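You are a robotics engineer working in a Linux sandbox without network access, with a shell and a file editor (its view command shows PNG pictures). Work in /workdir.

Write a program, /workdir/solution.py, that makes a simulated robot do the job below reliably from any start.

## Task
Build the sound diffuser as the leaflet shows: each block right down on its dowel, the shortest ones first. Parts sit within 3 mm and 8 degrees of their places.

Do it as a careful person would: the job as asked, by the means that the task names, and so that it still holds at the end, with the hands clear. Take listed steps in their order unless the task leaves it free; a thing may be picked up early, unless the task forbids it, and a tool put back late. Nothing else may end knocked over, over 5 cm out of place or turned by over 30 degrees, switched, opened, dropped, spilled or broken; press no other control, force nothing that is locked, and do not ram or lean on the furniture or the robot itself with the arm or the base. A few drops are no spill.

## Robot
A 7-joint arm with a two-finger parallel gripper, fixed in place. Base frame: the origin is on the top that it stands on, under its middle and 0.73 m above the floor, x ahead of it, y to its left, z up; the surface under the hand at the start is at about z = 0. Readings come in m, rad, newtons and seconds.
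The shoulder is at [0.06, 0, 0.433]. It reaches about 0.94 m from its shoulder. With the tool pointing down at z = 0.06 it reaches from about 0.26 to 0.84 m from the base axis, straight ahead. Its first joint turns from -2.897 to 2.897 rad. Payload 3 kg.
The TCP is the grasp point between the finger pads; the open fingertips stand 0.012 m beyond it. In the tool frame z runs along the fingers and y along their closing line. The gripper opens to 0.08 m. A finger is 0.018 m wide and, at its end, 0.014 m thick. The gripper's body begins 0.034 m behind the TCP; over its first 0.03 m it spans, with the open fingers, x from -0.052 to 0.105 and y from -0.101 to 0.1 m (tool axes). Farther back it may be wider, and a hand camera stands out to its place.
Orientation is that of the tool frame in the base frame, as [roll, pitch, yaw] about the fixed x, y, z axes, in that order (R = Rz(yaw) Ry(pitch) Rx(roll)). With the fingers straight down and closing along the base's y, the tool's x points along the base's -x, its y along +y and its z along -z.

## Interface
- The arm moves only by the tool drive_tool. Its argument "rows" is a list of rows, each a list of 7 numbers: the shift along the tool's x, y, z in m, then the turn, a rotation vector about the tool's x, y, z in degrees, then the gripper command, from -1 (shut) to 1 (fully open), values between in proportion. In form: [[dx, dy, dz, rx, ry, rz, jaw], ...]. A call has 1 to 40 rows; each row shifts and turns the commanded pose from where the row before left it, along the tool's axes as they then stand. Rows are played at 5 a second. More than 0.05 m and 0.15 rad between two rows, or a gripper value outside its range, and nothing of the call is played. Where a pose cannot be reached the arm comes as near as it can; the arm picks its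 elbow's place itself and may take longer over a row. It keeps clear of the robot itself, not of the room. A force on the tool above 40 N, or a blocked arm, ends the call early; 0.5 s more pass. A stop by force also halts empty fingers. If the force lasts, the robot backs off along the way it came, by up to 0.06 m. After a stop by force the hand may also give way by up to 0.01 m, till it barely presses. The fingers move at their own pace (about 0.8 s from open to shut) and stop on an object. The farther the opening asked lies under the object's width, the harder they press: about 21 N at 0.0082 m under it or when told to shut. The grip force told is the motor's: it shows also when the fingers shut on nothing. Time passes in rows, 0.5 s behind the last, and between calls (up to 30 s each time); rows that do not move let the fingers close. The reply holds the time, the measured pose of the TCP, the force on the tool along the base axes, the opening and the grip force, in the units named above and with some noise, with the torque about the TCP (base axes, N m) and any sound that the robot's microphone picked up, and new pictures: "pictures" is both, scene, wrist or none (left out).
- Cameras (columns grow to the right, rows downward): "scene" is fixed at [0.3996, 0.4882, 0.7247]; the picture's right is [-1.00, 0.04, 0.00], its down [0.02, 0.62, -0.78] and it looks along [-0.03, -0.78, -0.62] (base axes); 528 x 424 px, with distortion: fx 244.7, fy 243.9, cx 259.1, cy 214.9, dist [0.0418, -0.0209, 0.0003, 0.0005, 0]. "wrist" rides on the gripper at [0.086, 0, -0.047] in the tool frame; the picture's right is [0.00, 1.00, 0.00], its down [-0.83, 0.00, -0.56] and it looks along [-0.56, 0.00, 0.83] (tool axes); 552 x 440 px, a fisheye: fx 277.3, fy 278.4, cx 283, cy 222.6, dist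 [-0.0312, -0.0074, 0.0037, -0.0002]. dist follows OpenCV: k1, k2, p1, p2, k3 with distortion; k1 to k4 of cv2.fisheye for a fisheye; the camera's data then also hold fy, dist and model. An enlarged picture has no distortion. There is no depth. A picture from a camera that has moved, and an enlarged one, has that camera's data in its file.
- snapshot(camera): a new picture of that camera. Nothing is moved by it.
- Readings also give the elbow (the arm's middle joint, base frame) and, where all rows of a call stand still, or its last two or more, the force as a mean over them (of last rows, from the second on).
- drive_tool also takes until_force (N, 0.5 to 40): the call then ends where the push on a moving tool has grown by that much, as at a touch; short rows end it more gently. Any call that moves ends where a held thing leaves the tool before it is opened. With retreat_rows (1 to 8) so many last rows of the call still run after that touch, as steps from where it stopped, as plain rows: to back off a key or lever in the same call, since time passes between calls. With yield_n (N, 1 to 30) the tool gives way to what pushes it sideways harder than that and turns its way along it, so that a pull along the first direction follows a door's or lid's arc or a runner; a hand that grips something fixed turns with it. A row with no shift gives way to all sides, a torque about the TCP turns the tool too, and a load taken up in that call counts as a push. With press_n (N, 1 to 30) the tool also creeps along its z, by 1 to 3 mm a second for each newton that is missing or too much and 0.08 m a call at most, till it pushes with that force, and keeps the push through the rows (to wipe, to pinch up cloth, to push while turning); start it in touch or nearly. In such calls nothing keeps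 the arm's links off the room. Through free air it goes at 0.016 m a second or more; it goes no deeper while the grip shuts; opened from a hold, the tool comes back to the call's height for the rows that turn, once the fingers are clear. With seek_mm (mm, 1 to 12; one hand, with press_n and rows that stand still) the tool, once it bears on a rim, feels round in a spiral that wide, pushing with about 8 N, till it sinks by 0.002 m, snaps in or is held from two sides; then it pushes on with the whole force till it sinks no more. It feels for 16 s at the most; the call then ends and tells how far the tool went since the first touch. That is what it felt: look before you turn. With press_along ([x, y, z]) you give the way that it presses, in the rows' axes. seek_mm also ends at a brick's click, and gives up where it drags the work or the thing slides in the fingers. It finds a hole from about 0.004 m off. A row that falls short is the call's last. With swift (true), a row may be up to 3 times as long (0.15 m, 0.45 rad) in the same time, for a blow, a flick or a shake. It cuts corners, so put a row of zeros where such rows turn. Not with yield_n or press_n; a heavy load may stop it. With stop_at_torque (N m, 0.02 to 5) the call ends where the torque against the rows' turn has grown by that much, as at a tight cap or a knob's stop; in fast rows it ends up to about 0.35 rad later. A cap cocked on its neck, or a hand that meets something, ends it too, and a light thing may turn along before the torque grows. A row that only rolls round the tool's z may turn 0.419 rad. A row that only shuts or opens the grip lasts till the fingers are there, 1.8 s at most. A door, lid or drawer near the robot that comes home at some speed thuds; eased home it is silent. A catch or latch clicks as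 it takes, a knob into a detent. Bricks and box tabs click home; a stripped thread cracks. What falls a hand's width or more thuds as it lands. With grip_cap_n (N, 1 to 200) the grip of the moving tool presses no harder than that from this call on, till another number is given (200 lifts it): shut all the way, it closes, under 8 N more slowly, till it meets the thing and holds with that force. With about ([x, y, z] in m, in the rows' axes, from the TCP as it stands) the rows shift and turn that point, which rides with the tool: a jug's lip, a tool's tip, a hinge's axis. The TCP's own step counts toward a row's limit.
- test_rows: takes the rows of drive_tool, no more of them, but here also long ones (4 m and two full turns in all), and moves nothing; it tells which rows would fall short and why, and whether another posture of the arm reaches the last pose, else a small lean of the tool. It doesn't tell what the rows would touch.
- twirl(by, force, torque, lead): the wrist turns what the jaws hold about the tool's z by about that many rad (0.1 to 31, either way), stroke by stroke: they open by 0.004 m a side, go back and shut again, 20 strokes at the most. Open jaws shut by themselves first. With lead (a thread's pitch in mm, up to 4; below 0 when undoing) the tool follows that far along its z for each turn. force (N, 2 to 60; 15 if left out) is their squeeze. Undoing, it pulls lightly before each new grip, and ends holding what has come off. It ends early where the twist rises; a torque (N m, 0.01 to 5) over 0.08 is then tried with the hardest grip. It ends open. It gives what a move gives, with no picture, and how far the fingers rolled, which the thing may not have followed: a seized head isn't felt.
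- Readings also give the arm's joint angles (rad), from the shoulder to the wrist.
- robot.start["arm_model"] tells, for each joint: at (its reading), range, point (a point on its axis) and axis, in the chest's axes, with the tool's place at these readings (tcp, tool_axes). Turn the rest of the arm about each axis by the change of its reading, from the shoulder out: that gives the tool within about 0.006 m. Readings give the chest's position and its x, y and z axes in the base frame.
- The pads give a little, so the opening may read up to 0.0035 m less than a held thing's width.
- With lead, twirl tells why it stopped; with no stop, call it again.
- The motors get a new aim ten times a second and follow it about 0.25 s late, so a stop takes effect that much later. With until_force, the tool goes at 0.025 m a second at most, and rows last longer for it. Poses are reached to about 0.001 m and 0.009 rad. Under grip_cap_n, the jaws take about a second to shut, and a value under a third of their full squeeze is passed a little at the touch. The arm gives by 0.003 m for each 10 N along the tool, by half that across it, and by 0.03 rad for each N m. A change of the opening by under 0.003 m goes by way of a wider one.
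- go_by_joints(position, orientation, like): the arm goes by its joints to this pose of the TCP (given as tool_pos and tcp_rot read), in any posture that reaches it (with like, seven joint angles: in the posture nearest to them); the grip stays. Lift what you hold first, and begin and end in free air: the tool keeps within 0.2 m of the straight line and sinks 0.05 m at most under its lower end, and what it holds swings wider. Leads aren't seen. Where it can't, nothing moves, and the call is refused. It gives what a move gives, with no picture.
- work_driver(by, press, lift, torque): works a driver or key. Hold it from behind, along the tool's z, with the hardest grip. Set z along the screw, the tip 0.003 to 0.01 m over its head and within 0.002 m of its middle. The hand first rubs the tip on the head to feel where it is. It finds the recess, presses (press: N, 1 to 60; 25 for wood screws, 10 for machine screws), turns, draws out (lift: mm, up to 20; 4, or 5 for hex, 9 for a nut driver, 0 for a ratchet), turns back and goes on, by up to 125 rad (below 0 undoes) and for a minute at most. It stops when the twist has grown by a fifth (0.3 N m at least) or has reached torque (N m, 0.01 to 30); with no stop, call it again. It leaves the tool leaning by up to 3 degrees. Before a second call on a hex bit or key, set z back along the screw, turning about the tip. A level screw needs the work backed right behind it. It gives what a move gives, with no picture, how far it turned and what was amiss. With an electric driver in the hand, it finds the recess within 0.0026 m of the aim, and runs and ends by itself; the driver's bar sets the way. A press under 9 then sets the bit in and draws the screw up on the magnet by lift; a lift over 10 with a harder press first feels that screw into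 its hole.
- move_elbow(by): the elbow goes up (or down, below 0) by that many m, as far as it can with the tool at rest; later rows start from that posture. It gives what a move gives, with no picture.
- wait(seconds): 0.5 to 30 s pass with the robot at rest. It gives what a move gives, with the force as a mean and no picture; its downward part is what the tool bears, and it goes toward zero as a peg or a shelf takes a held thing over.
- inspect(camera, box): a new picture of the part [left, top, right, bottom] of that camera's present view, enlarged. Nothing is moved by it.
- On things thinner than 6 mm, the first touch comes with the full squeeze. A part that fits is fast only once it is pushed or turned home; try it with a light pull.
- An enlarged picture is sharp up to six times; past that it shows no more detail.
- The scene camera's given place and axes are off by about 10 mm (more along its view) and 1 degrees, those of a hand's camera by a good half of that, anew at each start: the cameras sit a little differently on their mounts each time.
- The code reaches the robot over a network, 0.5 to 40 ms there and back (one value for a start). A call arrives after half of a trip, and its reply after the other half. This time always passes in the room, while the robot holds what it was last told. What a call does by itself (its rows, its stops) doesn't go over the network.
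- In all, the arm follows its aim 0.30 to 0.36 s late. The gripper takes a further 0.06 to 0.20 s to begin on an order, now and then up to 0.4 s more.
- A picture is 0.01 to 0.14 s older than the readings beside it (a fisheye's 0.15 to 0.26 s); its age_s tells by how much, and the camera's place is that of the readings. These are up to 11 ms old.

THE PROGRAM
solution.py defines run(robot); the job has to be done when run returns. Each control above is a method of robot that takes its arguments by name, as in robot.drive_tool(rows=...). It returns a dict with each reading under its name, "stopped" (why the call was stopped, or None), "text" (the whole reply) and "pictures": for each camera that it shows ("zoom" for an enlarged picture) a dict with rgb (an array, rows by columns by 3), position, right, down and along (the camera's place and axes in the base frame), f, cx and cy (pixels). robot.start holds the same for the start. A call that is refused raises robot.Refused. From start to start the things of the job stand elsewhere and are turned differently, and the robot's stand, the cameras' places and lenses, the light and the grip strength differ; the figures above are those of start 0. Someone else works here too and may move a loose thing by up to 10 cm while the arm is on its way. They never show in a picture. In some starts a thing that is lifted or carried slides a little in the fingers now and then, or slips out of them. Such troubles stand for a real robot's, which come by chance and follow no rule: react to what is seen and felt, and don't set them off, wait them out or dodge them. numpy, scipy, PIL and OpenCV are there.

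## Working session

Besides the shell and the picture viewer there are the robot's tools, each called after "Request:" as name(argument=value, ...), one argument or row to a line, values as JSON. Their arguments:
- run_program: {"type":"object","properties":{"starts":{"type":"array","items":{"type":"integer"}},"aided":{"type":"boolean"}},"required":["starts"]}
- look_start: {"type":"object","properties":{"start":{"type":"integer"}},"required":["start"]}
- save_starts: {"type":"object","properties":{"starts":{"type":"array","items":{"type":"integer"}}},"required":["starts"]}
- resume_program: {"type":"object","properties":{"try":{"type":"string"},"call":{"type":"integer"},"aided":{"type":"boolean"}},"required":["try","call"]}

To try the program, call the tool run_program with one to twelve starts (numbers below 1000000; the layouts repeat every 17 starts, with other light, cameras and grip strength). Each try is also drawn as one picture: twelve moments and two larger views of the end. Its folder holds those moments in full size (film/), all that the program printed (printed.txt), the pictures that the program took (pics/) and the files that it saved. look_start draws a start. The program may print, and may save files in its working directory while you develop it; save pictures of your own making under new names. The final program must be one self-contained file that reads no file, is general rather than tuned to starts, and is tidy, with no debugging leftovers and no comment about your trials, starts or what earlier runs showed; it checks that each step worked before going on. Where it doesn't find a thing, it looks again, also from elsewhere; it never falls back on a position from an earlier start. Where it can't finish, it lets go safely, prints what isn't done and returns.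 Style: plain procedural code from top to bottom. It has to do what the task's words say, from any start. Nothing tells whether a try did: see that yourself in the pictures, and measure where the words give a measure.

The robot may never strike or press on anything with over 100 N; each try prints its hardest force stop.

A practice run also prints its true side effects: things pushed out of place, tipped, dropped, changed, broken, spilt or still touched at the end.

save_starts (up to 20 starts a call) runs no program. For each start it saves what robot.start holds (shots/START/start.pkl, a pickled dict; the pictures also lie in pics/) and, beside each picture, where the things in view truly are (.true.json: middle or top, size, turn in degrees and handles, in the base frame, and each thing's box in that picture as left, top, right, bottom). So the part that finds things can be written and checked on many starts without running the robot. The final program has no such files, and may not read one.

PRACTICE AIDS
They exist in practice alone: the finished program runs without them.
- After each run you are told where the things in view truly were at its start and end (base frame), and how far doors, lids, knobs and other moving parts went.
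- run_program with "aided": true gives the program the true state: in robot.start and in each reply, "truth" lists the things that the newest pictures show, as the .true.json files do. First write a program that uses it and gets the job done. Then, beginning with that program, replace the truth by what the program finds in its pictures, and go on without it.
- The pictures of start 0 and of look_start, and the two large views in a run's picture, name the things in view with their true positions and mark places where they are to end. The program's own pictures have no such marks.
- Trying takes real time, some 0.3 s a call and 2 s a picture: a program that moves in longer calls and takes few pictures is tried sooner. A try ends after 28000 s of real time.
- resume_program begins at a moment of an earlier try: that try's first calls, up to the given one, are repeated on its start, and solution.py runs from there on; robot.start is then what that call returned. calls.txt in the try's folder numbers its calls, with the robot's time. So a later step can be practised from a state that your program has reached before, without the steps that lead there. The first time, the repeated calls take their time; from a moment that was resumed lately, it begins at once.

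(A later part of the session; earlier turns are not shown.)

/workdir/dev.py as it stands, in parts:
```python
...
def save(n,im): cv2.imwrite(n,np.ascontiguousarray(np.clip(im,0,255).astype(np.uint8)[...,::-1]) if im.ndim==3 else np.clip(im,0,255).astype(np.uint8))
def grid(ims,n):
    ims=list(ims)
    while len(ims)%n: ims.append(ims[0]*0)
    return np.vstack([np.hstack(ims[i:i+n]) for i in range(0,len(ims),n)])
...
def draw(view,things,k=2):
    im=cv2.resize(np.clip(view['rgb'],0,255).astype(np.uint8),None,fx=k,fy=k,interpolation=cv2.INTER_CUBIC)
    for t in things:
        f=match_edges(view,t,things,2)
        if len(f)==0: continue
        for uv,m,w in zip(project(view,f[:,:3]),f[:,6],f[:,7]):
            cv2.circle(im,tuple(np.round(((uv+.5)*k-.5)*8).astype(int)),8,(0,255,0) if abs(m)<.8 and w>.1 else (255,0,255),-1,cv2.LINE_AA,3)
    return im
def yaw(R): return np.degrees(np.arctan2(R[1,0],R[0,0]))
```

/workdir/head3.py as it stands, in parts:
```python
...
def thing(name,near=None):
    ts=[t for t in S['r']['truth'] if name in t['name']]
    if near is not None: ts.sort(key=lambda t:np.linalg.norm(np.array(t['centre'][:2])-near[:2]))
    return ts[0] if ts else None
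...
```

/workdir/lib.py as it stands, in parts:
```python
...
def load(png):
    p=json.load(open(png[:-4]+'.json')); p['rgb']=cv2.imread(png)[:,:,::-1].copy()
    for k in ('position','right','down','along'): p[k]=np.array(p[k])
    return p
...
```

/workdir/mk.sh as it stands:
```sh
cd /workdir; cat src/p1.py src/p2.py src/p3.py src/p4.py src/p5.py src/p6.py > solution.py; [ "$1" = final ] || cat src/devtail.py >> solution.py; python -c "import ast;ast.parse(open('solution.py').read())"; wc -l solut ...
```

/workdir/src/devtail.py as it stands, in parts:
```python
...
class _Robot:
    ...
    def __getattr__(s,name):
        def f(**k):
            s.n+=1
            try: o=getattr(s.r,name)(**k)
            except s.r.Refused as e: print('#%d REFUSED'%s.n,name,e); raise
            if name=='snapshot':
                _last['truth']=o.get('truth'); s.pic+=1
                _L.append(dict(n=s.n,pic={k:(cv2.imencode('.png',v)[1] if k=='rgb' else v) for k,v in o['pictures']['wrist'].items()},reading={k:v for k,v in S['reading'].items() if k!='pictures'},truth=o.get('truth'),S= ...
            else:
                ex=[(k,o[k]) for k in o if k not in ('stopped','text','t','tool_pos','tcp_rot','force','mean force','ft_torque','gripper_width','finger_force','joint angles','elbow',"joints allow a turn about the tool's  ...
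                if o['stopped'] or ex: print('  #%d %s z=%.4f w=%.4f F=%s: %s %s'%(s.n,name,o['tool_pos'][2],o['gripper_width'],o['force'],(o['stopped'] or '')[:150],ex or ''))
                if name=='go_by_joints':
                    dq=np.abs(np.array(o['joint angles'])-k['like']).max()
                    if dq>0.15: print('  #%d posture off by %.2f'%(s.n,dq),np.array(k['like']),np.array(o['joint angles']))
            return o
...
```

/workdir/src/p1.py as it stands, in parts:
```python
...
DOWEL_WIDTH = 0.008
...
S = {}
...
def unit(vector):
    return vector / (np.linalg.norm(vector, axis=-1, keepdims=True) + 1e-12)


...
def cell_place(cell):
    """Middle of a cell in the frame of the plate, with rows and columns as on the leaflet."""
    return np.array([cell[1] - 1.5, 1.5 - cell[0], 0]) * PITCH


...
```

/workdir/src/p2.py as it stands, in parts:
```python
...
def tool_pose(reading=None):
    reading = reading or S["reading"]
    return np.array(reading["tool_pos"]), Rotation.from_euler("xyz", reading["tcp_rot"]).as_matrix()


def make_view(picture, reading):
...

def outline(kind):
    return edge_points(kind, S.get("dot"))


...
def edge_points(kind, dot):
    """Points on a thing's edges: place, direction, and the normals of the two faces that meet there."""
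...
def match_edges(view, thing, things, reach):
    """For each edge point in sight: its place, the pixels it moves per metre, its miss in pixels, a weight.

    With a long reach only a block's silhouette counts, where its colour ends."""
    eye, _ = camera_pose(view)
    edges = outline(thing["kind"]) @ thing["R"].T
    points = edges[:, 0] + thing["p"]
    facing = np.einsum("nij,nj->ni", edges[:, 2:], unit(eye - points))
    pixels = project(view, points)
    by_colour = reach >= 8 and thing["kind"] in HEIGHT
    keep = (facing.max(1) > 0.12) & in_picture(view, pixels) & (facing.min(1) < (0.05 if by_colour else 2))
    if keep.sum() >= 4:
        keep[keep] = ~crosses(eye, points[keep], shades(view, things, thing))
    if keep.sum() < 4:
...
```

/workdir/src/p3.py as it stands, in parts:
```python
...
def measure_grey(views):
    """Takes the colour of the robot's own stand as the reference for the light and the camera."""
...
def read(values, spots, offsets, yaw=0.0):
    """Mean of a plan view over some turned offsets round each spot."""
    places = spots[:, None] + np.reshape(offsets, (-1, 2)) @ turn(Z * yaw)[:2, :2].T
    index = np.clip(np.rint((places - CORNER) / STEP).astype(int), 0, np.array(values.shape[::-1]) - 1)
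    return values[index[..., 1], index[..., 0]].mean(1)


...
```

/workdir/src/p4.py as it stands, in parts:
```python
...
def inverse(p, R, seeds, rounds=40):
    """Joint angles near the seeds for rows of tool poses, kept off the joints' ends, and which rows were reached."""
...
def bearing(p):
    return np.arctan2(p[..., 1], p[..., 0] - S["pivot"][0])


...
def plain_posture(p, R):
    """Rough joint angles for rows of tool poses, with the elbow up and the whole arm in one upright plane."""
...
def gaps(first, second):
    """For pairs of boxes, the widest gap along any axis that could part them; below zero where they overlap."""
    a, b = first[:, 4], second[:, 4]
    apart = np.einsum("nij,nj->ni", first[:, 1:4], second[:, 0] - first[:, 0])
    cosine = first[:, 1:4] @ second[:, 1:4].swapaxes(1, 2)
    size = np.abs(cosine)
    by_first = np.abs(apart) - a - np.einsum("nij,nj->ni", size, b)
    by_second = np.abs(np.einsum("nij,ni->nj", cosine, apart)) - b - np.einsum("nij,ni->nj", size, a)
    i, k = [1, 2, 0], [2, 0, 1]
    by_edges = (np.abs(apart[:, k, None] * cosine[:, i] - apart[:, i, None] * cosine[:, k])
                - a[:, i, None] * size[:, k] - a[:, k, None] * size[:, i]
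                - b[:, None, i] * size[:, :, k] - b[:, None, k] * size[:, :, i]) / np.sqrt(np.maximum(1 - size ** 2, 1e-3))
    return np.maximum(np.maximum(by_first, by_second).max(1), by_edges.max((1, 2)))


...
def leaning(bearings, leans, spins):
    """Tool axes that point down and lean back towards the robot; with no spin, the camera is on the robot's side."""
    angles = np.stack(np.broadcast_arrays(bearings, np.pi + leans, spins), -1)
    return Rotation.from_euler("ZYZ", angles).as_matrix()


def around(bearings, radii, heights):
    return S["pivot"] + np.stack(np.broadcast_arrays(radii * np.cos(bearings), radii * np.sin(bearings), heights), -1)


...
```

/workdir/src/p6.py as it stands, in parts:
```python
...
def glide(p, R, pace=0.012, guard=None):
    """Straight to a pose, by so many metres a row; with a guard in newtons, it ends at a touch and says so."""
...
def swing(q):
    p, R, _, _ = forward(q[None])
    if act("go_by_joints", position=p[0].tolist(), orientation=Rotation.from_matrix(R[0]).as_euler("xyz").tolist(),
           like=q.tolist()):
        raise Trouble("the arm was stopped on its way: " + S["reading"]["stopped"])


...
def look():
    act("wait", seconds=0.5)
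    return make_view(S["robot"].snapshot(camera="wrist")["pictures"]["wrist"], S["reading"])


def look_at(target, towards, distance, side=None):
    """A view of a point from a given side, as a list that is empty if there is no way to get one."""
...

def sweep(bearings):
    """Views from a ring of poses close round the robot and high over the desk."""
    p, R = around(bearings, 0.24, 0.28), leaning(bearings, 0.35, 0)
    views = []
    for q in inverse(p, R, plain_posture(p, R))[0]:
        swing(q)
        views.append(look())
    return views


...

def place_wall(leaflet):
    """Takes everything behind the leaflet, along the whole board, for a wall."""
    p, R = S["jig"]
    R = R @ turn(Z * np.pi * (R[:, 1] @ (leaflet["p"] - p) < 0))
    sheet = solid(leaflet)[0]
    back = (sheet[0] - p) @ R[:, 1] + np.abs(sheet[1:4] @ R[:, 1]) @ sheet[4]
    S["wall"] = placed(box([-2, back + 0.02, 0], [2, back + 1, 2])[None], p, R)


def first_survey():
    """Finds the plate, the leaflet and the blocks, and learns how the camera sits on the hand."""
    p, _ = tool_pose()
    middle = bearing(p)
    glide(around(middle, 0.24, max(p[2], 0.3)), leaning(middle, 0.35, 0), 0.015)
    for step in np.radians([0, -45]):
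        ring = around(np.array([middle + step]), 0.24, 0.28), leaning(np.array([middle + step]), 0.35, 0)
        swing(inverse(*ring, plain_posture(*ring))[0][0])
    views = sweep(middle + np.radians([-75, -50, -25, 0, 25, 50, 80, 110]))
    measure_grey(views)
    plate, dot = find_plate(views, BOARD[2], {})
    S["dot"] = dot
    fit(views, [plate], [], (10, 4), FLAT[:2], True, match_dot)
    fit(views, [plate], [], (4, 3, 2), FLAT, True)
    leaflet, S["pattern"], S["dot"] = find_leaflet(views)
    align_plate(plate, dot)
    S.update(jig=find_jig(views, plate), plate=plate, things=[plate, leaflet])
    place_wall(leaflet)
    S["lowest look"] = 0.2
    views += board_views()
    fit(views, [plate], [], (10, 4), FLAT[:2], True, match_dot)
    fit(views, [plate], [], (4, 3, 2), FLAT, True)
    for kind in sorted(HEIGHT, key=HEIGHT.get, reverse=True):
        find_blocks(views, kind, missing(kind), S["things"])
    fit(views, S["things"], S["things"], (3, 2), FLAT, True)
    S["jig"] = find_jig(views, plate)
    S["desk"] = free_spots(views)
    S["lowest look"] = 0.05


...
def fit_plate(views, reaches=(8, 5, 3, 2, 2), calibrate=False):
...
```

```bash
cd /workdir && cat > t17.py <<'E'
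PARTS=['p1','p2','p3','p4','p5','p6']
exec(open('dev.py').read())
L=pickle.load(open('runs/011_start8/log.pkl','rb'))
S.update(L[-1]['S'])
for l in L: print(l['n'],np.array(l['reading']['joint angles']),np.array(l['reading']['tool_pos']),np.array(l['reading']['tcp_rot']))
b=np.radians(-76.3+np.array([-75, -50, -25, 0, 25, 50, 80, 110]))
p,R=around(b,0.24,0.28),leaning(b,0.35,0)
q,ok=inverse(p,R,plain_posture(p,R))
print(q,ok,p)
print(Rotation.from_matrix(R).as_euler('xyz'))
print(S['arm']['range'])
d=pickle.load(open('runs/010_start8/survey.pkl','rb'))
for x in d: print(np.array(x['joint angles']),np.array(x['tool_pos']),np.array(x['tcp_rot']))
print(L[-1]['reading']['text'])
E
python t17.py
```

```text
6 [-1.24 -0.49 -0.03  2.95 -0.02  1.03  0.01] [ 0.13 -0.23  0.28] [ 3.14 -0.35  1.88]
9 [-0.82 -0.5  -0.01  2.96 -0.01  1.03  0.01] [ 0.22 -0.18  0.28] [ 3.14 -0.35  2.31]
12 [-0.39 -0.5  -0.01  2.96 -0.    1.03  0.  ] [ 0.28 -0.09  0.28] [ 3.14 -0.35  2.75]
15 [ 0.04 -0.5   0.    2.96  0.    1.03 -0.  ] [0.3  0.01 0.28] [-3.14 -0.35 -3.09]
18 [ 0.47 -0.5   0.01  2.96  0.01  1.03 -0.  ] [0.27 0.11 0.28] [-3.14 -0.35 -2.67]
21 [ 0.9  -0.5   0.02  2.96  0.01  1.03 -0.01] [0.21 0.19 0.28] [ 3.14 -0.35 -2.23]
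24 [ 1.41 -0.5   0.04  2.96  0.02  1.03 -0.01] [0.09 0.24 0.28] [-3.14 -0.35 -1.71]
[[-2.64 -0.5   0.    2.95  0.    1.03  0.  ]
 [-2.2  -0.5   0.    2.95  0.    1.03  0.  ]
 [-1.77 -0.5   0.    2.95  0.    1.03  0.  ]
 [-1.33 -0.5   0.    2.95  0.    1.03  0.  ]
 [-0.9  -0.5  -0.    2.95  0.    1.03  0.  ]
 [-0.46 -0.5  -0.    2.95  0.    1.03  0.  ]
 [ 0.06 -0.5  -0.    2.95  0.    1.03  0.  ]
 [ 0.59 -0.5  -0.    2.95  0.    1.03  0.  ]] [ True  True  True  True  True  True  True  True] [[-0.15 -0.12  0.28]
 [-0.08 -0.19  0.28]
 [ 0.01 -0.24  0.28]
 [ 0.12 -0.23  0.28]
 [ 0.21 -0.19  0.28]
 [ 0.28 -0.11  0.28]
 [ 0.3   0.02  0.28]
 [ 0.26  0.13  0.28]]
[[ 3.14 -0.35  0.5 ]
 [ 3.14 -0.35  0.94]
 [ 3.14 -0.35  1.37]
 [ 3.14 -0.35  1.81]
 [-3.14 -0.35  2.25]
 [ 3.14 -0.35  2.68]
 [ 3.14 -0.35 -3.08]
 [-3.14 -0.35 -2.55]]
[[-2.86  2.86]
 [-1.73  1.73]
 [-2.86  2.86]
 [ 0.1   3.04]
 [-2.86  2.86]
 [-0.58  3.12]
 [-3.65  2.08]]
[ 0.01 -0.45  0.03  2.75  0.02  0.84  0.03] [0.43 0.02 0.35] [-3.14  0.   -3.14]
[-1.97 -0.5  -0.05  2.96 -0.03  1.03  0.02] [-0.04 -0.22  0.28] [ 3.14 -0.35  1.13]
[-1.46 -0.5  -0.03  2.96 -0.02  1.03  0.02] [ 0.08 -0.24  0.28] [-3.14 -0.35  1.66]
[-1.04 -0.49 -0.01  2.95 -0.01  1.04  0.88] [ 0.18 -0.21  0.28] [-2.87 -0.23  1.19]
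[-0.96 -0.5   0.01  2.96  0.    1.03 -0.01] [ 0.2  -0.2   0.28] [ 3.14 -0.35  2.19]
[-0.84 -0.5  -0.03  2.96 -0.02  1.03 -0.86] [ 0.21 -0.18  0.28] [ 2.87 -0.22 -3.11]
[-0.43 -0.5  -0.01  2.96 -0.    1.03  0.  ] [ 0.28 -0.1   0.28] [ 3.14 -0.35  2.71]
[ 0.08 -0.5   0.01  2.96  0.    1.03  0.  ] [0.3  0.02 0.28] [-3.14 -0.34 -3.06]
[ 0.68 -0.5   0.02  2.95  0.01  1.04 -0.01] [0.24 0.15 0.28] [ 3.14 -0.35 -2.44]
[ 0.71  0.05  0.07  2.39 -0.    1.05  0.01] [0.36 0.3  0.28] [ 3.14 -0.35 -2.36]
[ 0.71  0.05  0.07  2.39 -0.    1.05  0.01] [0.36 0.3  0.28] [ 3.14 -0.35 -2.36]
t: 25.3
tool_pos: [0.0919, 0.2384, 0.2799]
tcp_rot: [-3.138, -0.347, -1.707]
force: [0.5, -1.0, 1.1]
mean force: [-0.29, -0.27, 0.12]
ft_torque: [0.01, 0.0, 0.0]
gripper_width: 0.0802
finger_force: 0.0
joint angles: [1.405, -0.499, 0.038, 2.955, 0.017, 1.031, -0.012]
elbow: [0.0447, -0.0772, 0.751]
chest position: [0.0002, 0.0001, 0.433]
chest axes: [[1.0, 0.0, 0.0], [0.0, 1.0, 0.0], [0.0, 0.0, 1.0]]
```

View /workdir/runs/011_start8/film.png

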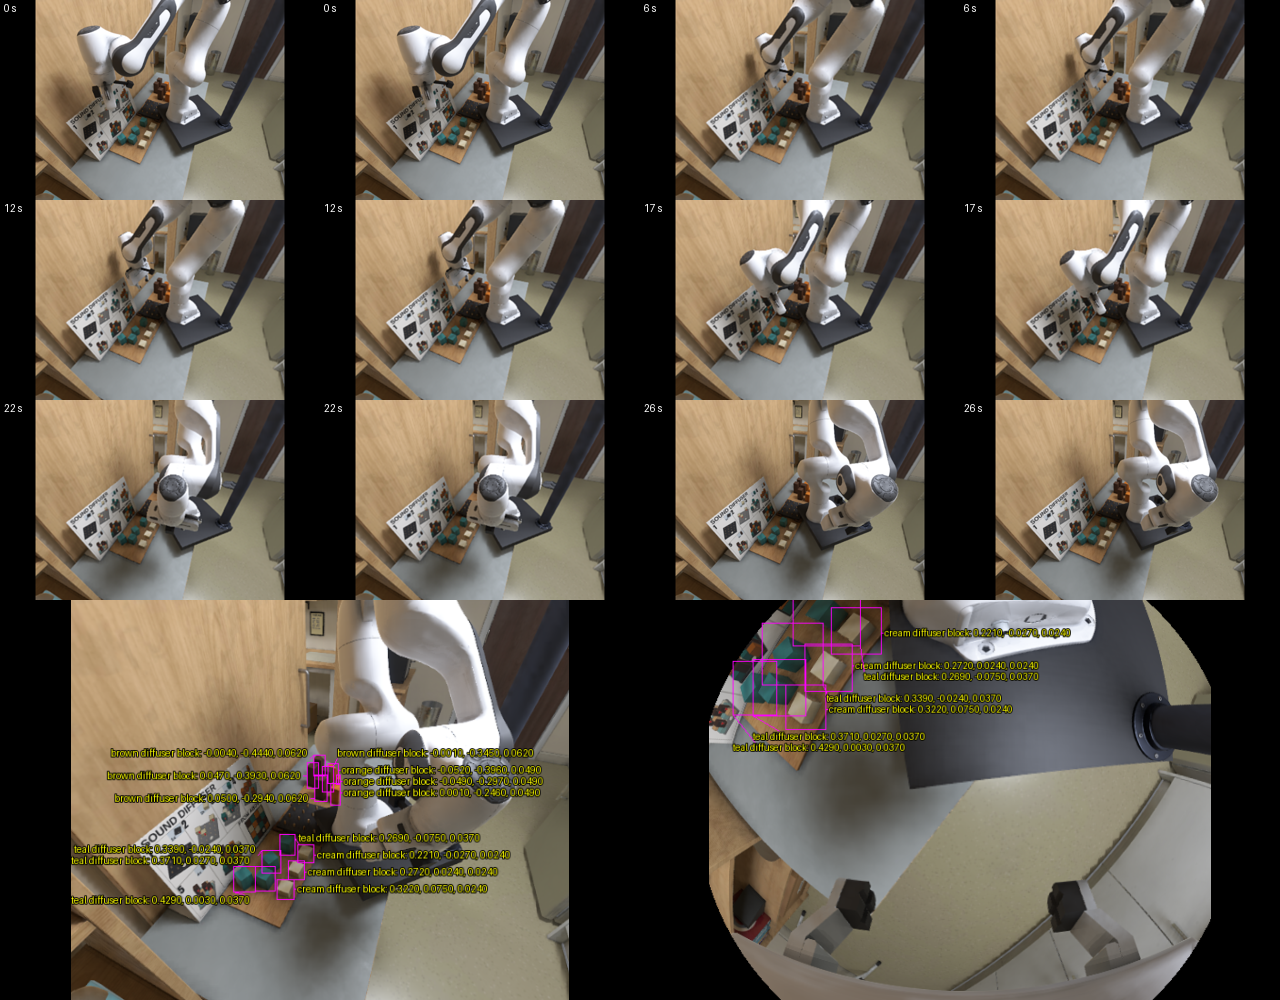

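```bash
cd /workdir && python - <<'E'
s=open('src/p6.py').read()
a=s.index('def sweep(bearings):'); b=s.index('def place_wall')
s=s[:a]+'''def ring_posture(bearing):
    """A posture close to the robot and high over the desk, with the camera looking down and outwards."""
    p, R = around(np.array([bearing]), 0.24, 0.28), leaning(np.array([bearing]), 0.35, 0)
    return inverse(p, R, plain_posture(p, R))[0][0]


def first_sweep():
    """Draws the hand in, and takes views from a ring of poses round the robot, beginning at the nearer end."""
    p, _ = tool_pose()
    start, ring = bearing(p), np.radians([-115, -85, -60, -35, -10, 15, 45])
    glide(around(start, 0.24, max(p[2], 0.3)), leaning(start, 0.35, 0), 0.015)
    ring = ring if start < ring.mean() else ring[::-1]
    for angle in np.linspace(start, ring[0], int(abs(ring[0] - start) / 0.8) + 1, endpoint=False)[1:]:
        swing(ring_posture(angle))
    views = []
    for angle in ring:
        swing(ring_posture(angle))
        views.append(look())
    return views


def board_views():
    """Views from above along the board, with the camera on the side away from the robot."""
    p, R = S["jig"]
    along = R[:, 0] * np.sign(R[:, 0] @ (p - tool_pose()[0]))
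    views = []
    for offset in (-0.3, -0.17, 0, 0.17, 0.3):
        place = p + along * offset + Z * 0.05
        outward = unit((place - S["pivot"]) * [1, 1, 0])
        views += look_at(place, Z + 0.2 * outward, 0.26, outward)
    return views


'''+s[b:]
a=s.index('    p, _ = tool_pose()\n    middle = bearing(p)'); b=s.index('    measure_grey(views)')
s=s[:a]+'    views = first_sweep()\n'+s[b:]
open('src/p6.py','w').write(s)
E
sh mk.sh; python - <<'E'
import pickle,numpy as np
for s in range(17):
    d=pickle.load(open(f'/workdir/shots/{s}/start.pkl','rb'))
    print(s,d['tool_pos'],d['tcp_rot'],d['joint angles'])
E
```

```text
1476 solution.py
0 [0.1538, -0.3846, 0.3579] [-3.141, 0.0, -3.141] [-1.325, -0.361, -0.007, 2.656, -0.003, 0.846, -1.328]
1 [0.3838, -0.1428, 0.2919] [-3.141, 0.0, 3.141] [-0.412, -0.346, -0.003, 2.848, -0.002, 0.639, -0.414]
2 [0.1584, -0.2963, 0.3042] [3.142, 0.0, -3.141] [-0.349, -0.894, -1.047, 2.892, -0.902, 1.033, -0.6]
3 [0.4655, 0.1362, 0.3095] [-3.141, 0.0, -3.141] [0.286, -0.162, 0.04, 2.608, 0.01, 0.696, 0.316]
4 [0.3767, -0.163, 0.3441] [3.141, 0.0, 3.141] [-0.457, -0.469, -0.019, 2.789, -0.012, 0.822, -0.468]
5 [0.3873, -0.1363, 0.3242] [3.142, 0.0, -3.141] [-0.391, -0.429, -0.003, 2.817, -0.002, 0.754, -0.393]
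6 [0.3665, -0.1849, 0.3442] [-3.141, 0.0, 3.141] [-0.538, -0.463, -0.005, 2.784, -0.003, 0.82, -0.539]
7 [0.4571, 0.1627, 0.268] [3.142, 0.0, -3.141] [0.353, -0.058, 0.037, 2.628, 0.003, 0.571, 0.386]
8 [0.4255, 0.0155, 0.3501] [-3.141, 0.0, -3.141] [0.012, -0.447, 0.031, 2.754, 0.017, 0.836, 0.028]
9 [0.165, -0.2927, 0.3122] [-3.141, 0.0, -3.141] [-0.403, -0.845, -0.951, 2.899, -0.808, 1.0, -0.639]
10 [0.1336, -0.3881, 0.2505] [3.142, 0.0, -3.141] [-1.384, -0.098, 0.0, 2.742, 0.0, 0.497, -1.384]
11 [0.4811, -0.0623, 0.3315] [3.142, 0.0, -3.142] [0.063, -0.22, -0.213, 2.595, -0.068, 0.763, -0.098]
12 [0.4511, -0.057, 0.3011] [-3.141, 0.0, 3.141] [0.122, -0.248, -0.281, 2.714, -0.11, 0.668, -0.065]
13 [0.4165, -0.0209, 0.3532] [3.142, 0.0, 3.141] [-0.056, -0.485, -0.002, 2.775, -0.002, 0.852, -0.058]
14 [0.2379, -0.2373, 0.2945] [-3.141, 0.0, 3.142] [-0.271, -0.737, -0.822, 2.974, -0.709, 0.859, -0.433]
15 [0.1962, -0.2728, 0.2838] [3.141, 0.0, 3.141] [-0.168, -0.923, -1.141, 2.918, -1.009, 1.028, -0.405]
16 [0.3705, -0.1765, 0.3592] [-3.141, 0.0, 3.142] [-0.476, -0.496, -0.042, 2.765, -0.026, 0.873, -0.497]
```

Request:
run_program(
  starts=[8],
  aided=true,
)

```text
start 8: the program ran to its end; ended at 240 s after 138 calls; force stops 0; side effects: dif cream2 is still touched; picture: runs/012_start8/film.png
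truly, at the start (base frame, m): cream diffuser block middle [0.322, 0.075, 0.024], turned -132.0 degrees; cream diffuser block middle [0.272, 0.024, 0.024], turned -136.0 degrees; cream diffuser block middle [0.221, -0.027, 0.024], turned -138.0 degrees; teal diffuser block middle [0.371, 0.027, 0.037], turned -139.0 degrees; teal diffuser block middle [0.339, -0.024, 0.037], turned 21.0 degrees; teal diffuser block middle [0.269, -0.075, 0.037], turned -133.0 degrees; teal diffuser block middle [0.429, 0.003, 0.037], turned 113.0 degrees; orange diffuser block middle [-0.049, -0.297, 0.049], turned -132.0 degrees; orange diffuser block middle [0.001, -0.246, 0.049], turned -140.0 degrees; orange diffuser block middle [-0.052, -0.396, 0.049], turned -137.0 degrees; brown diffuser block middle [-0.001, -0.345, 0.062], turned -134.0 degrees; brown diffuser block middle [0.05, -0.294, 0.062], turned -137.0 degrees; brown diffuser block middle [-0.004, -0.444, 0.062], turned -137.0 degrees; brown diffuser block middle [0.047, -0.393, 0.062], turned -137.0 degrees; diffuser leaflet middle [0.46, -0.118, 0.148], turned -135.0 degrees; sliding door middle [0.325, -0.368, 0.311], slid to 0.97 (shut 0.0, open 0.97)
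truly, at the end (base frame, m): cream diffuser block middle [0.159, -0.269, 0.042], turned 135.0 degrees; cream diffuser block middle [0.217, -0.156, 0.056], turned 45.0 degrees; cream diffuser block middle [0.221, -0.027, 0.024], turned -138.0 degrees; teal diffuser block middle [0.371, 0.027, 0.037], turned -139.0 degrees; teal diffuser block middle [0.339, -0.024, 0.037], turned 21.0 degrees; teal diffuser block middle [0.269, -0.075, 0.037], turned -133.0 degrees; teal diffuser block middle [0.428, 0.003, 0.037], turned 113.0 degrees; orange diffuser block middle [-0.049, -0.297, 0.049], turned -132.0 degrees; orange diffuser block middle [0.001, -0.246, 0.049], turned -140.0 degrees; orange diffuser block middle [-0.052, -0.396, 0.049], turned -137.0 degrees; brown diffuser block middle [-0.001, -0.345, 0.062], turned -134.0 degrees; brown diffuser block middle [0.05, -0.294, 0.062], turned -137.0 degrees; brown diffuser block middle [0.047, -0.393, 0.062], turned -137.0 degrees; diffuser back plate middle [0.159, -0.184, 0.026], turned -135.0 degrees; diffuser jig board middle [0.159, -0.185, 0.011], turned -135.0 degrees; diffuser leaflet middle [0.46, -0.118, 0.148], turned -135.0 degrees
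truly, parts that move: sliding door slides from 0 (shut) to 970 (open) mm: 970 at the start, 970 to 970 on the way, 970 at the end
y as much as was asked; the commanded pose now lies on the row's line, as far along as the tool got")]
  #124 drive_tool z=0.0728 w=0.0371 F=[-0.9, 0.1, 0.9]: stopped in row 6: the force on the tool changed by as much as was asked; the commanded pose now lies on the row's line, as far along as the tool got [('stopped in row 6', "the force on the tool changed by as much as was asked; the commanded pose now lies on the row's line, as far along as the tool got")]
  #127 drive_tool z=0.0730 w=0.0371 F=[0.4, -0.7, -0.5]: stopped in row 7: the force on the tool changed by as much as was asked; the commanded pose now lies on the row's line, as far along as the tool got [('stopped in row 7', "the force on the tool changed by as much as was asked; the commanded pose now lies on the row's line, as far along as the tool got")]
  #130 drive_tool z=0.0728 w=0.0371 F=[0.4, -0.1, 0.0]: stopped in row 8: the force on the tool changed by as much as was asked; the commanded pose now lies on the row's line, as far along as the tool got [('stopped in row 8', "the force on the tool changed by as much as was asked; the commanded pose now lies on the row's line, as far along as the tool got")]
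  #133 drive_tool z=0.0729 w=0.0371 F=[-0.1, 0.1, -0.1]: stopped in row 7: the force on the tool changed by as much as was asked; the commanded pose now lies on the row's line, as far along as the tool got [('stopped in row 7', "the force on the tool changed by as much as was asked; the commanded pose now lies on the row's line, as far along as the tool got")]
  #137 drive_tool z=0.0686 w=0.0371 F=[0.1, 0.7, 0.1]: stopped in row 4: the force on the tool changed by as much as was asked; the commanded pose now lies on the row's line, as far along as the tool got [('stopped in row 4', "the force on the tool changed by as much as was asked; the commanded pose now lies on the row's line, as far along as the tool got")]
Traceback (most recent call last):
  File "solution.py", line 1474, in run
    try: _run(_Robot(robot))
         ~~~~^^^^^^^^^^^^^^^
  File "solution.py", line 1417, in run
    build_step(next_cell())
    ~~~~~~~~~~^^^^^^^^^^^^^
  File "solution.py", line 1405, in build_step
    seat(cell)
    ~~~~^^^^^^
  File "solution.py", line 1454, in f
    r=g(*a,**k)
  File "solution.py", line 1376, in seat
    raise Trouble(f"the {block['kind']} block would not go on to its dowel")
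<run_path>.Trouble: the cream block would not go on to its dowel













END #138 t=240 built 1 cpu 39
```

```bash
cd /workdir && cut -c1-170 runs/012_start8/printed.txt | head -70
```

```text
#37 t=56 SURVEY 15 blocks; mount [ 2.67 -1.88 -4.46] [-0.26  0.17 -0.31] min agrees 0.57
#37 t=56 PICK cream [0.321, 0.076, 0.024] head -42 lean 0 w 38/58 rise 0.05 cost 2.6 [ 0.3  0.4  0.   3.   0.  -0.3 -2.1]
  before grip err [-1.   1.1  0. ] yaw -0.1 tilt 0/0.0 agrees 0.75
  in hand [ 0.13  0.49 14.4 ] w 0.0373
#47 t=90 SEAT (0, 3)
  route 4
  held [ 0.34  1.46 14.33] agrees 0.91 err [-0.4  1.9 -0.2] yaw 0.5 tilt 0/0.5
  plate [ 158.45 -182.61] -134.91 agrees 0.83 of 125 err [-0.5  2.4  1. ] yaw 0.1 tilt 0/0.0
  #56 drive_tool z=0.0662 w=0.0373 F=[0.5, 0.2, -0.4]: stopped in row 4: the force on the tool changed by as much as was asked; the commanded pose now lies on the row's l
  held [ 0.2   1.12 14.97] agrees 0.97 err [-0.3  1.9 -0.6] yaw 0.8 tilt 0/0.3
  plate [ 158.32 -182.47] -135.10 agrees 0.81 of 133 err [-0.7  2.5  1. ] yaw -0.1 tilt 0/0.0
  #62 drive_tool z=0.0691 w=0.0373 F=[1.7, -1.0, -0.2]: stopped in row 3: the force on the tool changed by as much as was asked; the commanded pose now lies on the row's 
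  #65 drive_tool z=0.0712 w=0.0373 F=[0.2, 0.2, -0.1]: stopped in row 6: the force on the tool changed by as much as was asked; the commanded pose now lies on the row's l
  #69 drive_tool z=0.0564 w=0.0373 F=[0.7, -0.5, 0.2]: stopped in row 14: the force on the tool changed by as much as was asked; the commanded pose now lies on the row's 
  let go #69 t=128 bottom 26.4
#71 t=131 PICK cream [0.27, 0.025, 0.024] head 134 lean 10 w 38/58 rise 0.05 cost 4.0 [ 0.5  0.4 -0.1  2.9  1.8  0.2 -0.6]
  before grip err [-0.7  0.9  0. ] yaw -0.1 tilt 0/0.0 agrees 0.77
  in hand [-3.25  0.33 15.57] w 0.0371
#83 t=152 SEAT (1, 0)
  held [-5.76  0.21 15.77] agrees 0.85 err [-2.   1.4 -0.3] yaw 0.0 tilt 0/0.8
  plate [ 157.73 -183.35] -135.07 agrees 0.63 of 70 err [-1.3  0.6  1. ] yaw -0.1 tilt 0/0.0
  #90 drive_tool z=0.0711 w=0.0371 F=[-1.5, 0.9, -0.5]: stopped in row 10: the force on the tool changed by as much as was asked; the commanded pose now lies on the row's
  held [-6.06  0.63 15.36] agrees 0.84 err [-2.2  1.6 -0.5] yaw 0.1 tilt 1/0.3
  plate [ 159.08 -185.43] -134.92 agrees 0.47 of 65 err [ 0.1 -1.4  1. ] yaw 0.1 tilt 0/0.0
  #95 drive_tool z=0.0729 w=0.0371 F=[-0.2, -1.2, -0.8]: stopped in row 6: the force on the tool changed by as much as was asked; the commanded pose now lies on the row's
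  #98 drive_tool z=0.0729 w=0.0371 F=[-0.5, 0.7, 1.2]: stopped in row 8: the force on the tool changed by as much as was asked; the commanded pose now lies on the row's l
  #101 drive_tool z=0.0730 w=0.0371 F=[0.3, 0.2, 0.6]: stopped in row 8: the force on the tool changed by as much as was asked; the commanded pose now lies on the row's l
  #104 drive_tool z=0.0729 w=0.0371 F=[-0.3, 0.3, 0.5]: stopped in row 7: the force on the tool changed by as much as was asked; the commanded pose now lies on the row's 
  #107 drive_tool z=0.0728 w=0.0371 F=[-0.3, 0.3, 0.9]: stopped in row 8: the force on the tool changed by as much as was asked; the commanded pose now lies on the row's 
  held [-5.72  0.45 15.67] agrees 0.86 err [-1.1  1.2 -0.7] yaw 0.1 tilt 1/0.2
  plate [ 159.81 -185.48] -134.76 agrees 0.50 of 66 err [ 0.8 -1.5  1. ] yaw 0.2 tilt 0/0.0
  #112 drive_tool z=0.0730 w=0.0371 F=[-0.6, 0.0, 0.3]: stopped in row 8: the force on the tool changed by as much as was asked; the commanded pose now lies on the row's 
  #115 drive_tool z=0.0728 w=0.0371 F=[-0.4, 0.0, 1.2]: stopped in row 8: the force on the tool changed by as much as was asked; the commanded pose now lies on the row's 
  #118 drive_tool z=0.0727 w=0.0371 F=[0.1, -0.4, 0.3]: stopped in row 8: the force on the tool changed by as much as was asked; the commanded pose now lies on the row's 
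  #121 drive_tool z=0.0715 w=0.0371 F=[-1.1, 1.3, 0.1]: stopped in row 10: the force on the tool changed by as much as was asked; the commanded pose now lies on the row's
  #124 drive_tool z=0.0728 w=0.0371 F=[-0.9, 0.1, 0.9]: stopped in row 6: the force on the tool changed by as much as was asked; the commanded pose now lies on the row's 
  #127 drive_tool z=0.0730 w=0.0371 F=[0.4, -0.7, -0.5]: stopped in row 7: the force on the tool changed by as much as was asked; the commanded pose now lies on the row's
  #130 drive_tool z=0.0728 w=0.0371 F=[0.4, -0.1, 0.0]: stopped in row 8: the force on the tool changed by as much as was asked; the commanded pose now lies on the row's 
  #133 drive_tool z=0.0729 w=0.0371 F=[-0.1, 0.1, -0.1]: stopped in row 7: the force on the tool changed by as much as was asked; the commanded pose now lies on the row's
  #137 drive_tool z=0.0686 w=0.0371 F=[0.1, 0.7, 0.1]: stopped in row 4: the force on the tool changed by as much as was asked; the commanded pose now lies on the row's l
Traceback (most recent call last):
  File "solution.py", line 1474, in run
    try: _run(_Robot(robot))
         ~~~~^^^^^^^^^^^^^^^
  File "solution.py", line 1417, in run
    build_step(next_cell())
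    ~~~~~~~~~~^^^^^^^^^^^^^
  File "solution.py", line 1405, in build_step
    seat(cell)
    ~~~~^^^^^^
  File "solution.py", line 1454, in f
    r=g(*a,**k)
  File "solution.py", line 1376, in seat
    raise Trouble(f"the {block['kind']} block would not go on to its dowel")
<run_path>.Trouble: the cream block would not go on to its dowel













END #138 t=240 built 1 cpu 39
```

View /workdir/runs/012_start8/film.png

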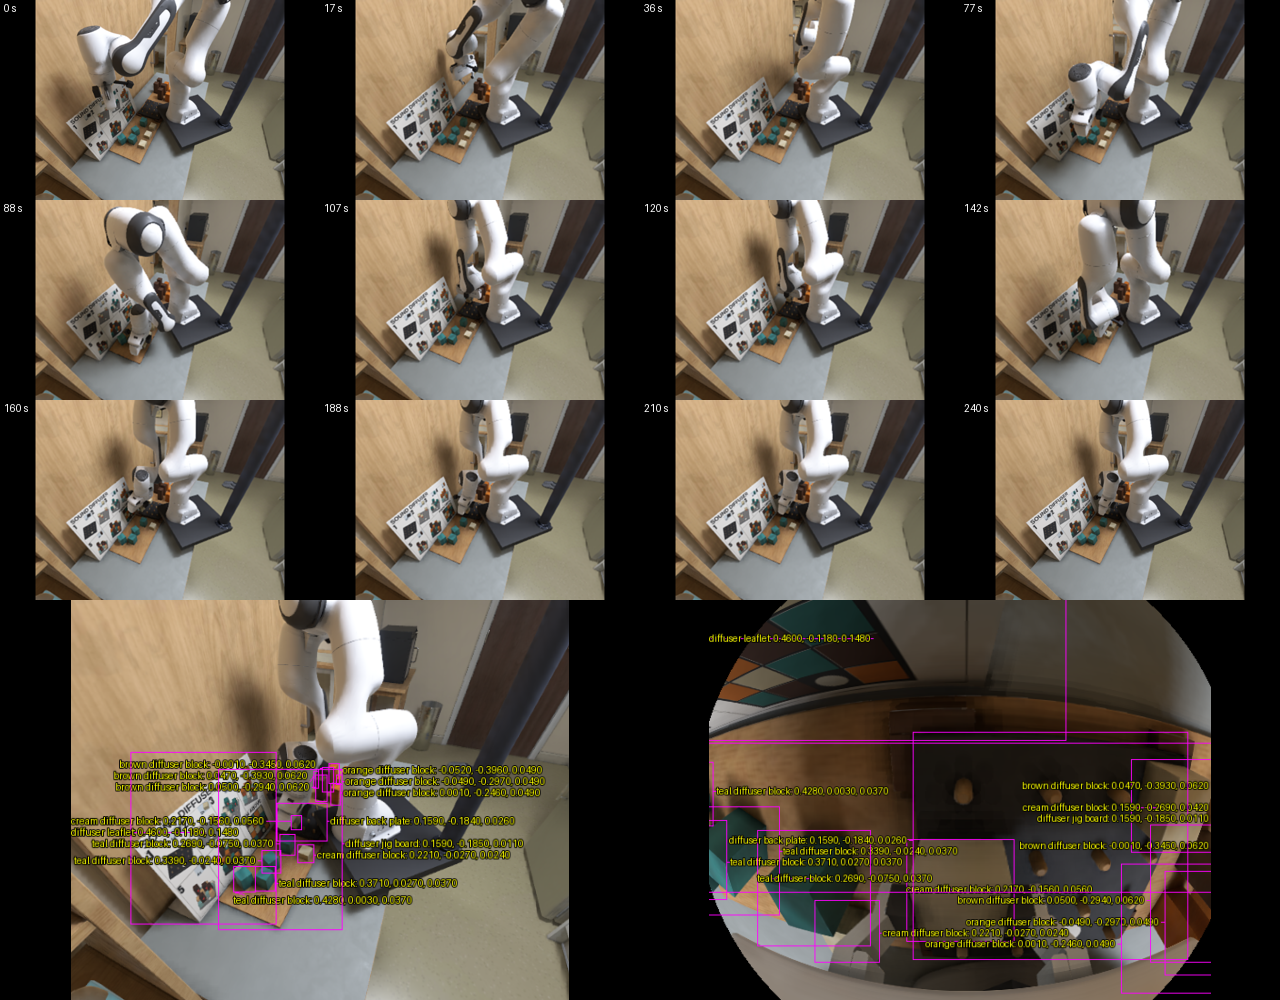

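```bash
cd /workdir && python - <<'E'
s=open('src/p4.py').read()
s=s.replace("""    return np.maximum(np.maximum(by_first, by_second).max(1), by_edges.max((1, 2)))""","""    return np.maximum(np.maximum(by_first, by_second).max(1), np.where(size < 0.9995, by_edges, -1).max((1, 2)))""")
open('src/p4.py','w').write(s)
s=open('src/devtail.py').read()
s=s.replace("(o['stopped'] or '')[:150],ex or ''","(o['stopped'] or '').replace('the force on the tool changed by as much as was asked; the commanded pose now lies on the row\\'s line, as far along as the tool got','touch')[:150],[e for e in ex if not e[0].startswith('stopped')] or ''")
open('src/devtail.py','w').write(s)
E
cat >> dev.py <<'E'
import copy
def load_log(run):
    L=pickle.load(open(f'/workdir/runs/{run}/log.pkl','rb'))
    return {l['n']:l for l in L}
def at(l):
    S.clear(); S.update(copy.deepcopy(l['S'])); S['reading']=l['reading']
    return view_of(l)
def view_of(l):
    pic=dict(l['pic']); pic['rgb']=cv2.imdecode(pic['rgb'],1)
    return make_view(pic,l['reading'])
E
cat > t18.py <<'E'
PARTS=['p1','p2','p3','p4','p5','p6']
exec(open('dev.py').read())
L=load_log('012_start8'); print(list(L))
ims=[]
for n in (53,59,88,93):
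    n=min(L,key=lambda k:abs(k-n)); v=at(L[n]); v2=dict(v); v2['rgb']=255*(v['rgb']/255)**0.6
    ims.append(cv2.resize(v2['rgb'],None,fx=1.5,fy=1.5,interpolation=cv2.INTER_CUBIC))
save('v/a.png',grid(ims,2))
E
python t18.py
```

```text
[4, 7, 10, 13, 16, 19, 22, 25, 28, 31, 34, 37, 41, 46, 53, 59, 77, 82, 88, 93, 110]
```

View /workdir/v/a.png

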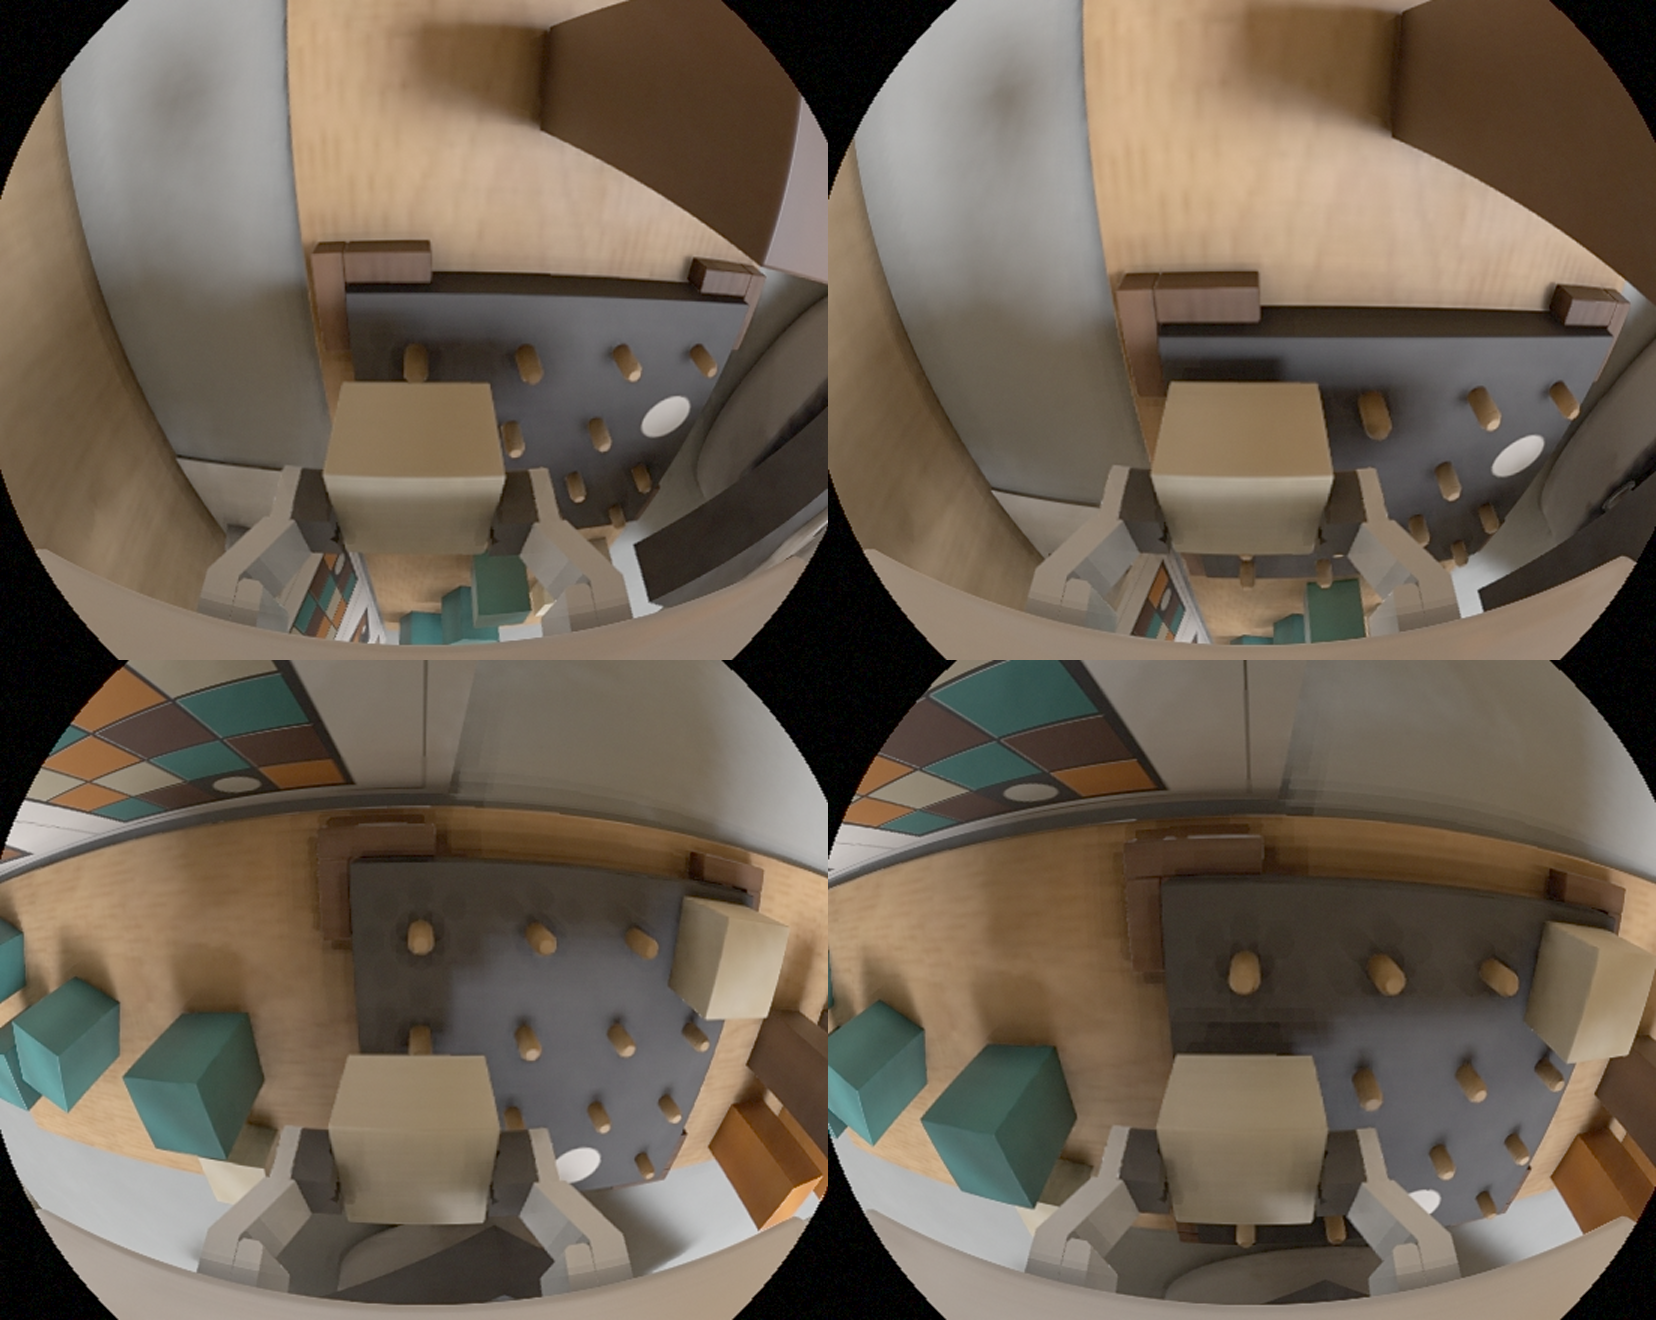

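```bash
cd /workdir && python - <<'E'
s=open('src/p2.py').read()
s=s.replace('''def outline(kind):
    return edge_points(kind, S.get("dot"))
''','''def outline(thing, eye):
    """A thing's edge points in base axes, about its origin; for the plate also the sides of its free dowels."""
    edges = edge_points(thing["kind"], S.get("dot")) @ thing["R"].T
    if thing["kind"] != "plate":
        return edges
    up, sides = thing["R"][:, 2], []
    for cell in np.ndindex(4, 4):
        if cell != S["dot"] and cell not in S["built"]:
            foot = thing["R"] @ cell_place(cell)
            aside = unit(np.cross(up, eye - thing["p"] - foot)) * DOWEL_WIDTH / 2
            sides += [[foot + sign * aside + up * height, up, up, up] for sign in (1, -1) for height in (0.004, 0.008)]
    return np.concatenate([edges, np.reshape(sides, (-1, 4, 3))])
''')
s=s.replace('''edges = outline(thing["kind"]) @ thing["R"].T''','''edges = outline(thing, eye)''')
open('src/p2.py','w').write(s)
E
cat > t18.py <<'E'
PARTS=['p1','p2','p3','p4','p5','p6']
exec(open('dev.py').read())
L=load_log('012_start8'); print(list(L))
ims=[]
for n in (53,59,88,93,110):
    v=at(L[n])
    S['plate']['p'][:2]=[.159,-.1845]
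    fit_plate([v]); print(n,S['plate']['p']*1000,yaw(S['plate']['R']),S['plate']['agrees'],S['plate']['seen'])
    v['rgb']=255*(v['rgb']/255)**0.6
    ims.append(draw(v,[S['plate'],S['held']],2)[200:,150:1000])
save('v/a.png',grid(ims[:4],2))
# calibrate over all
v=at(L[110]); V={n:view_of(L[n]) for n in L}
print(S['mount']*1000)
E
python t18.py
```

```text
[4, 7, 10, 13, 16, 19, 22, 25, 28, 31, 34, 37, 41, 46, 53, 59, 77, 82, 88, 93, 110]
53 [ 158.56 -182.74   27.  ] -134.90752283440654 0.8463461798933399 157
59 [ 158.49 -182.65   27.  ] -135.08403420882837 0.8288436395666788 157
88 [ 157.86 -183.65   27.  ] -135.05261493281895 0.7158393412111069 108
93 [ 157.47 -183.84   27.  ] -135.08206093034187 0.5610332179231726 114
110 [ 157.91 -183.87   27.  ] -135.0847644562529 0.6530577836327788 118
[ 2.67 -1.88 -4.46 -4.46  2.91 -5.45]
```

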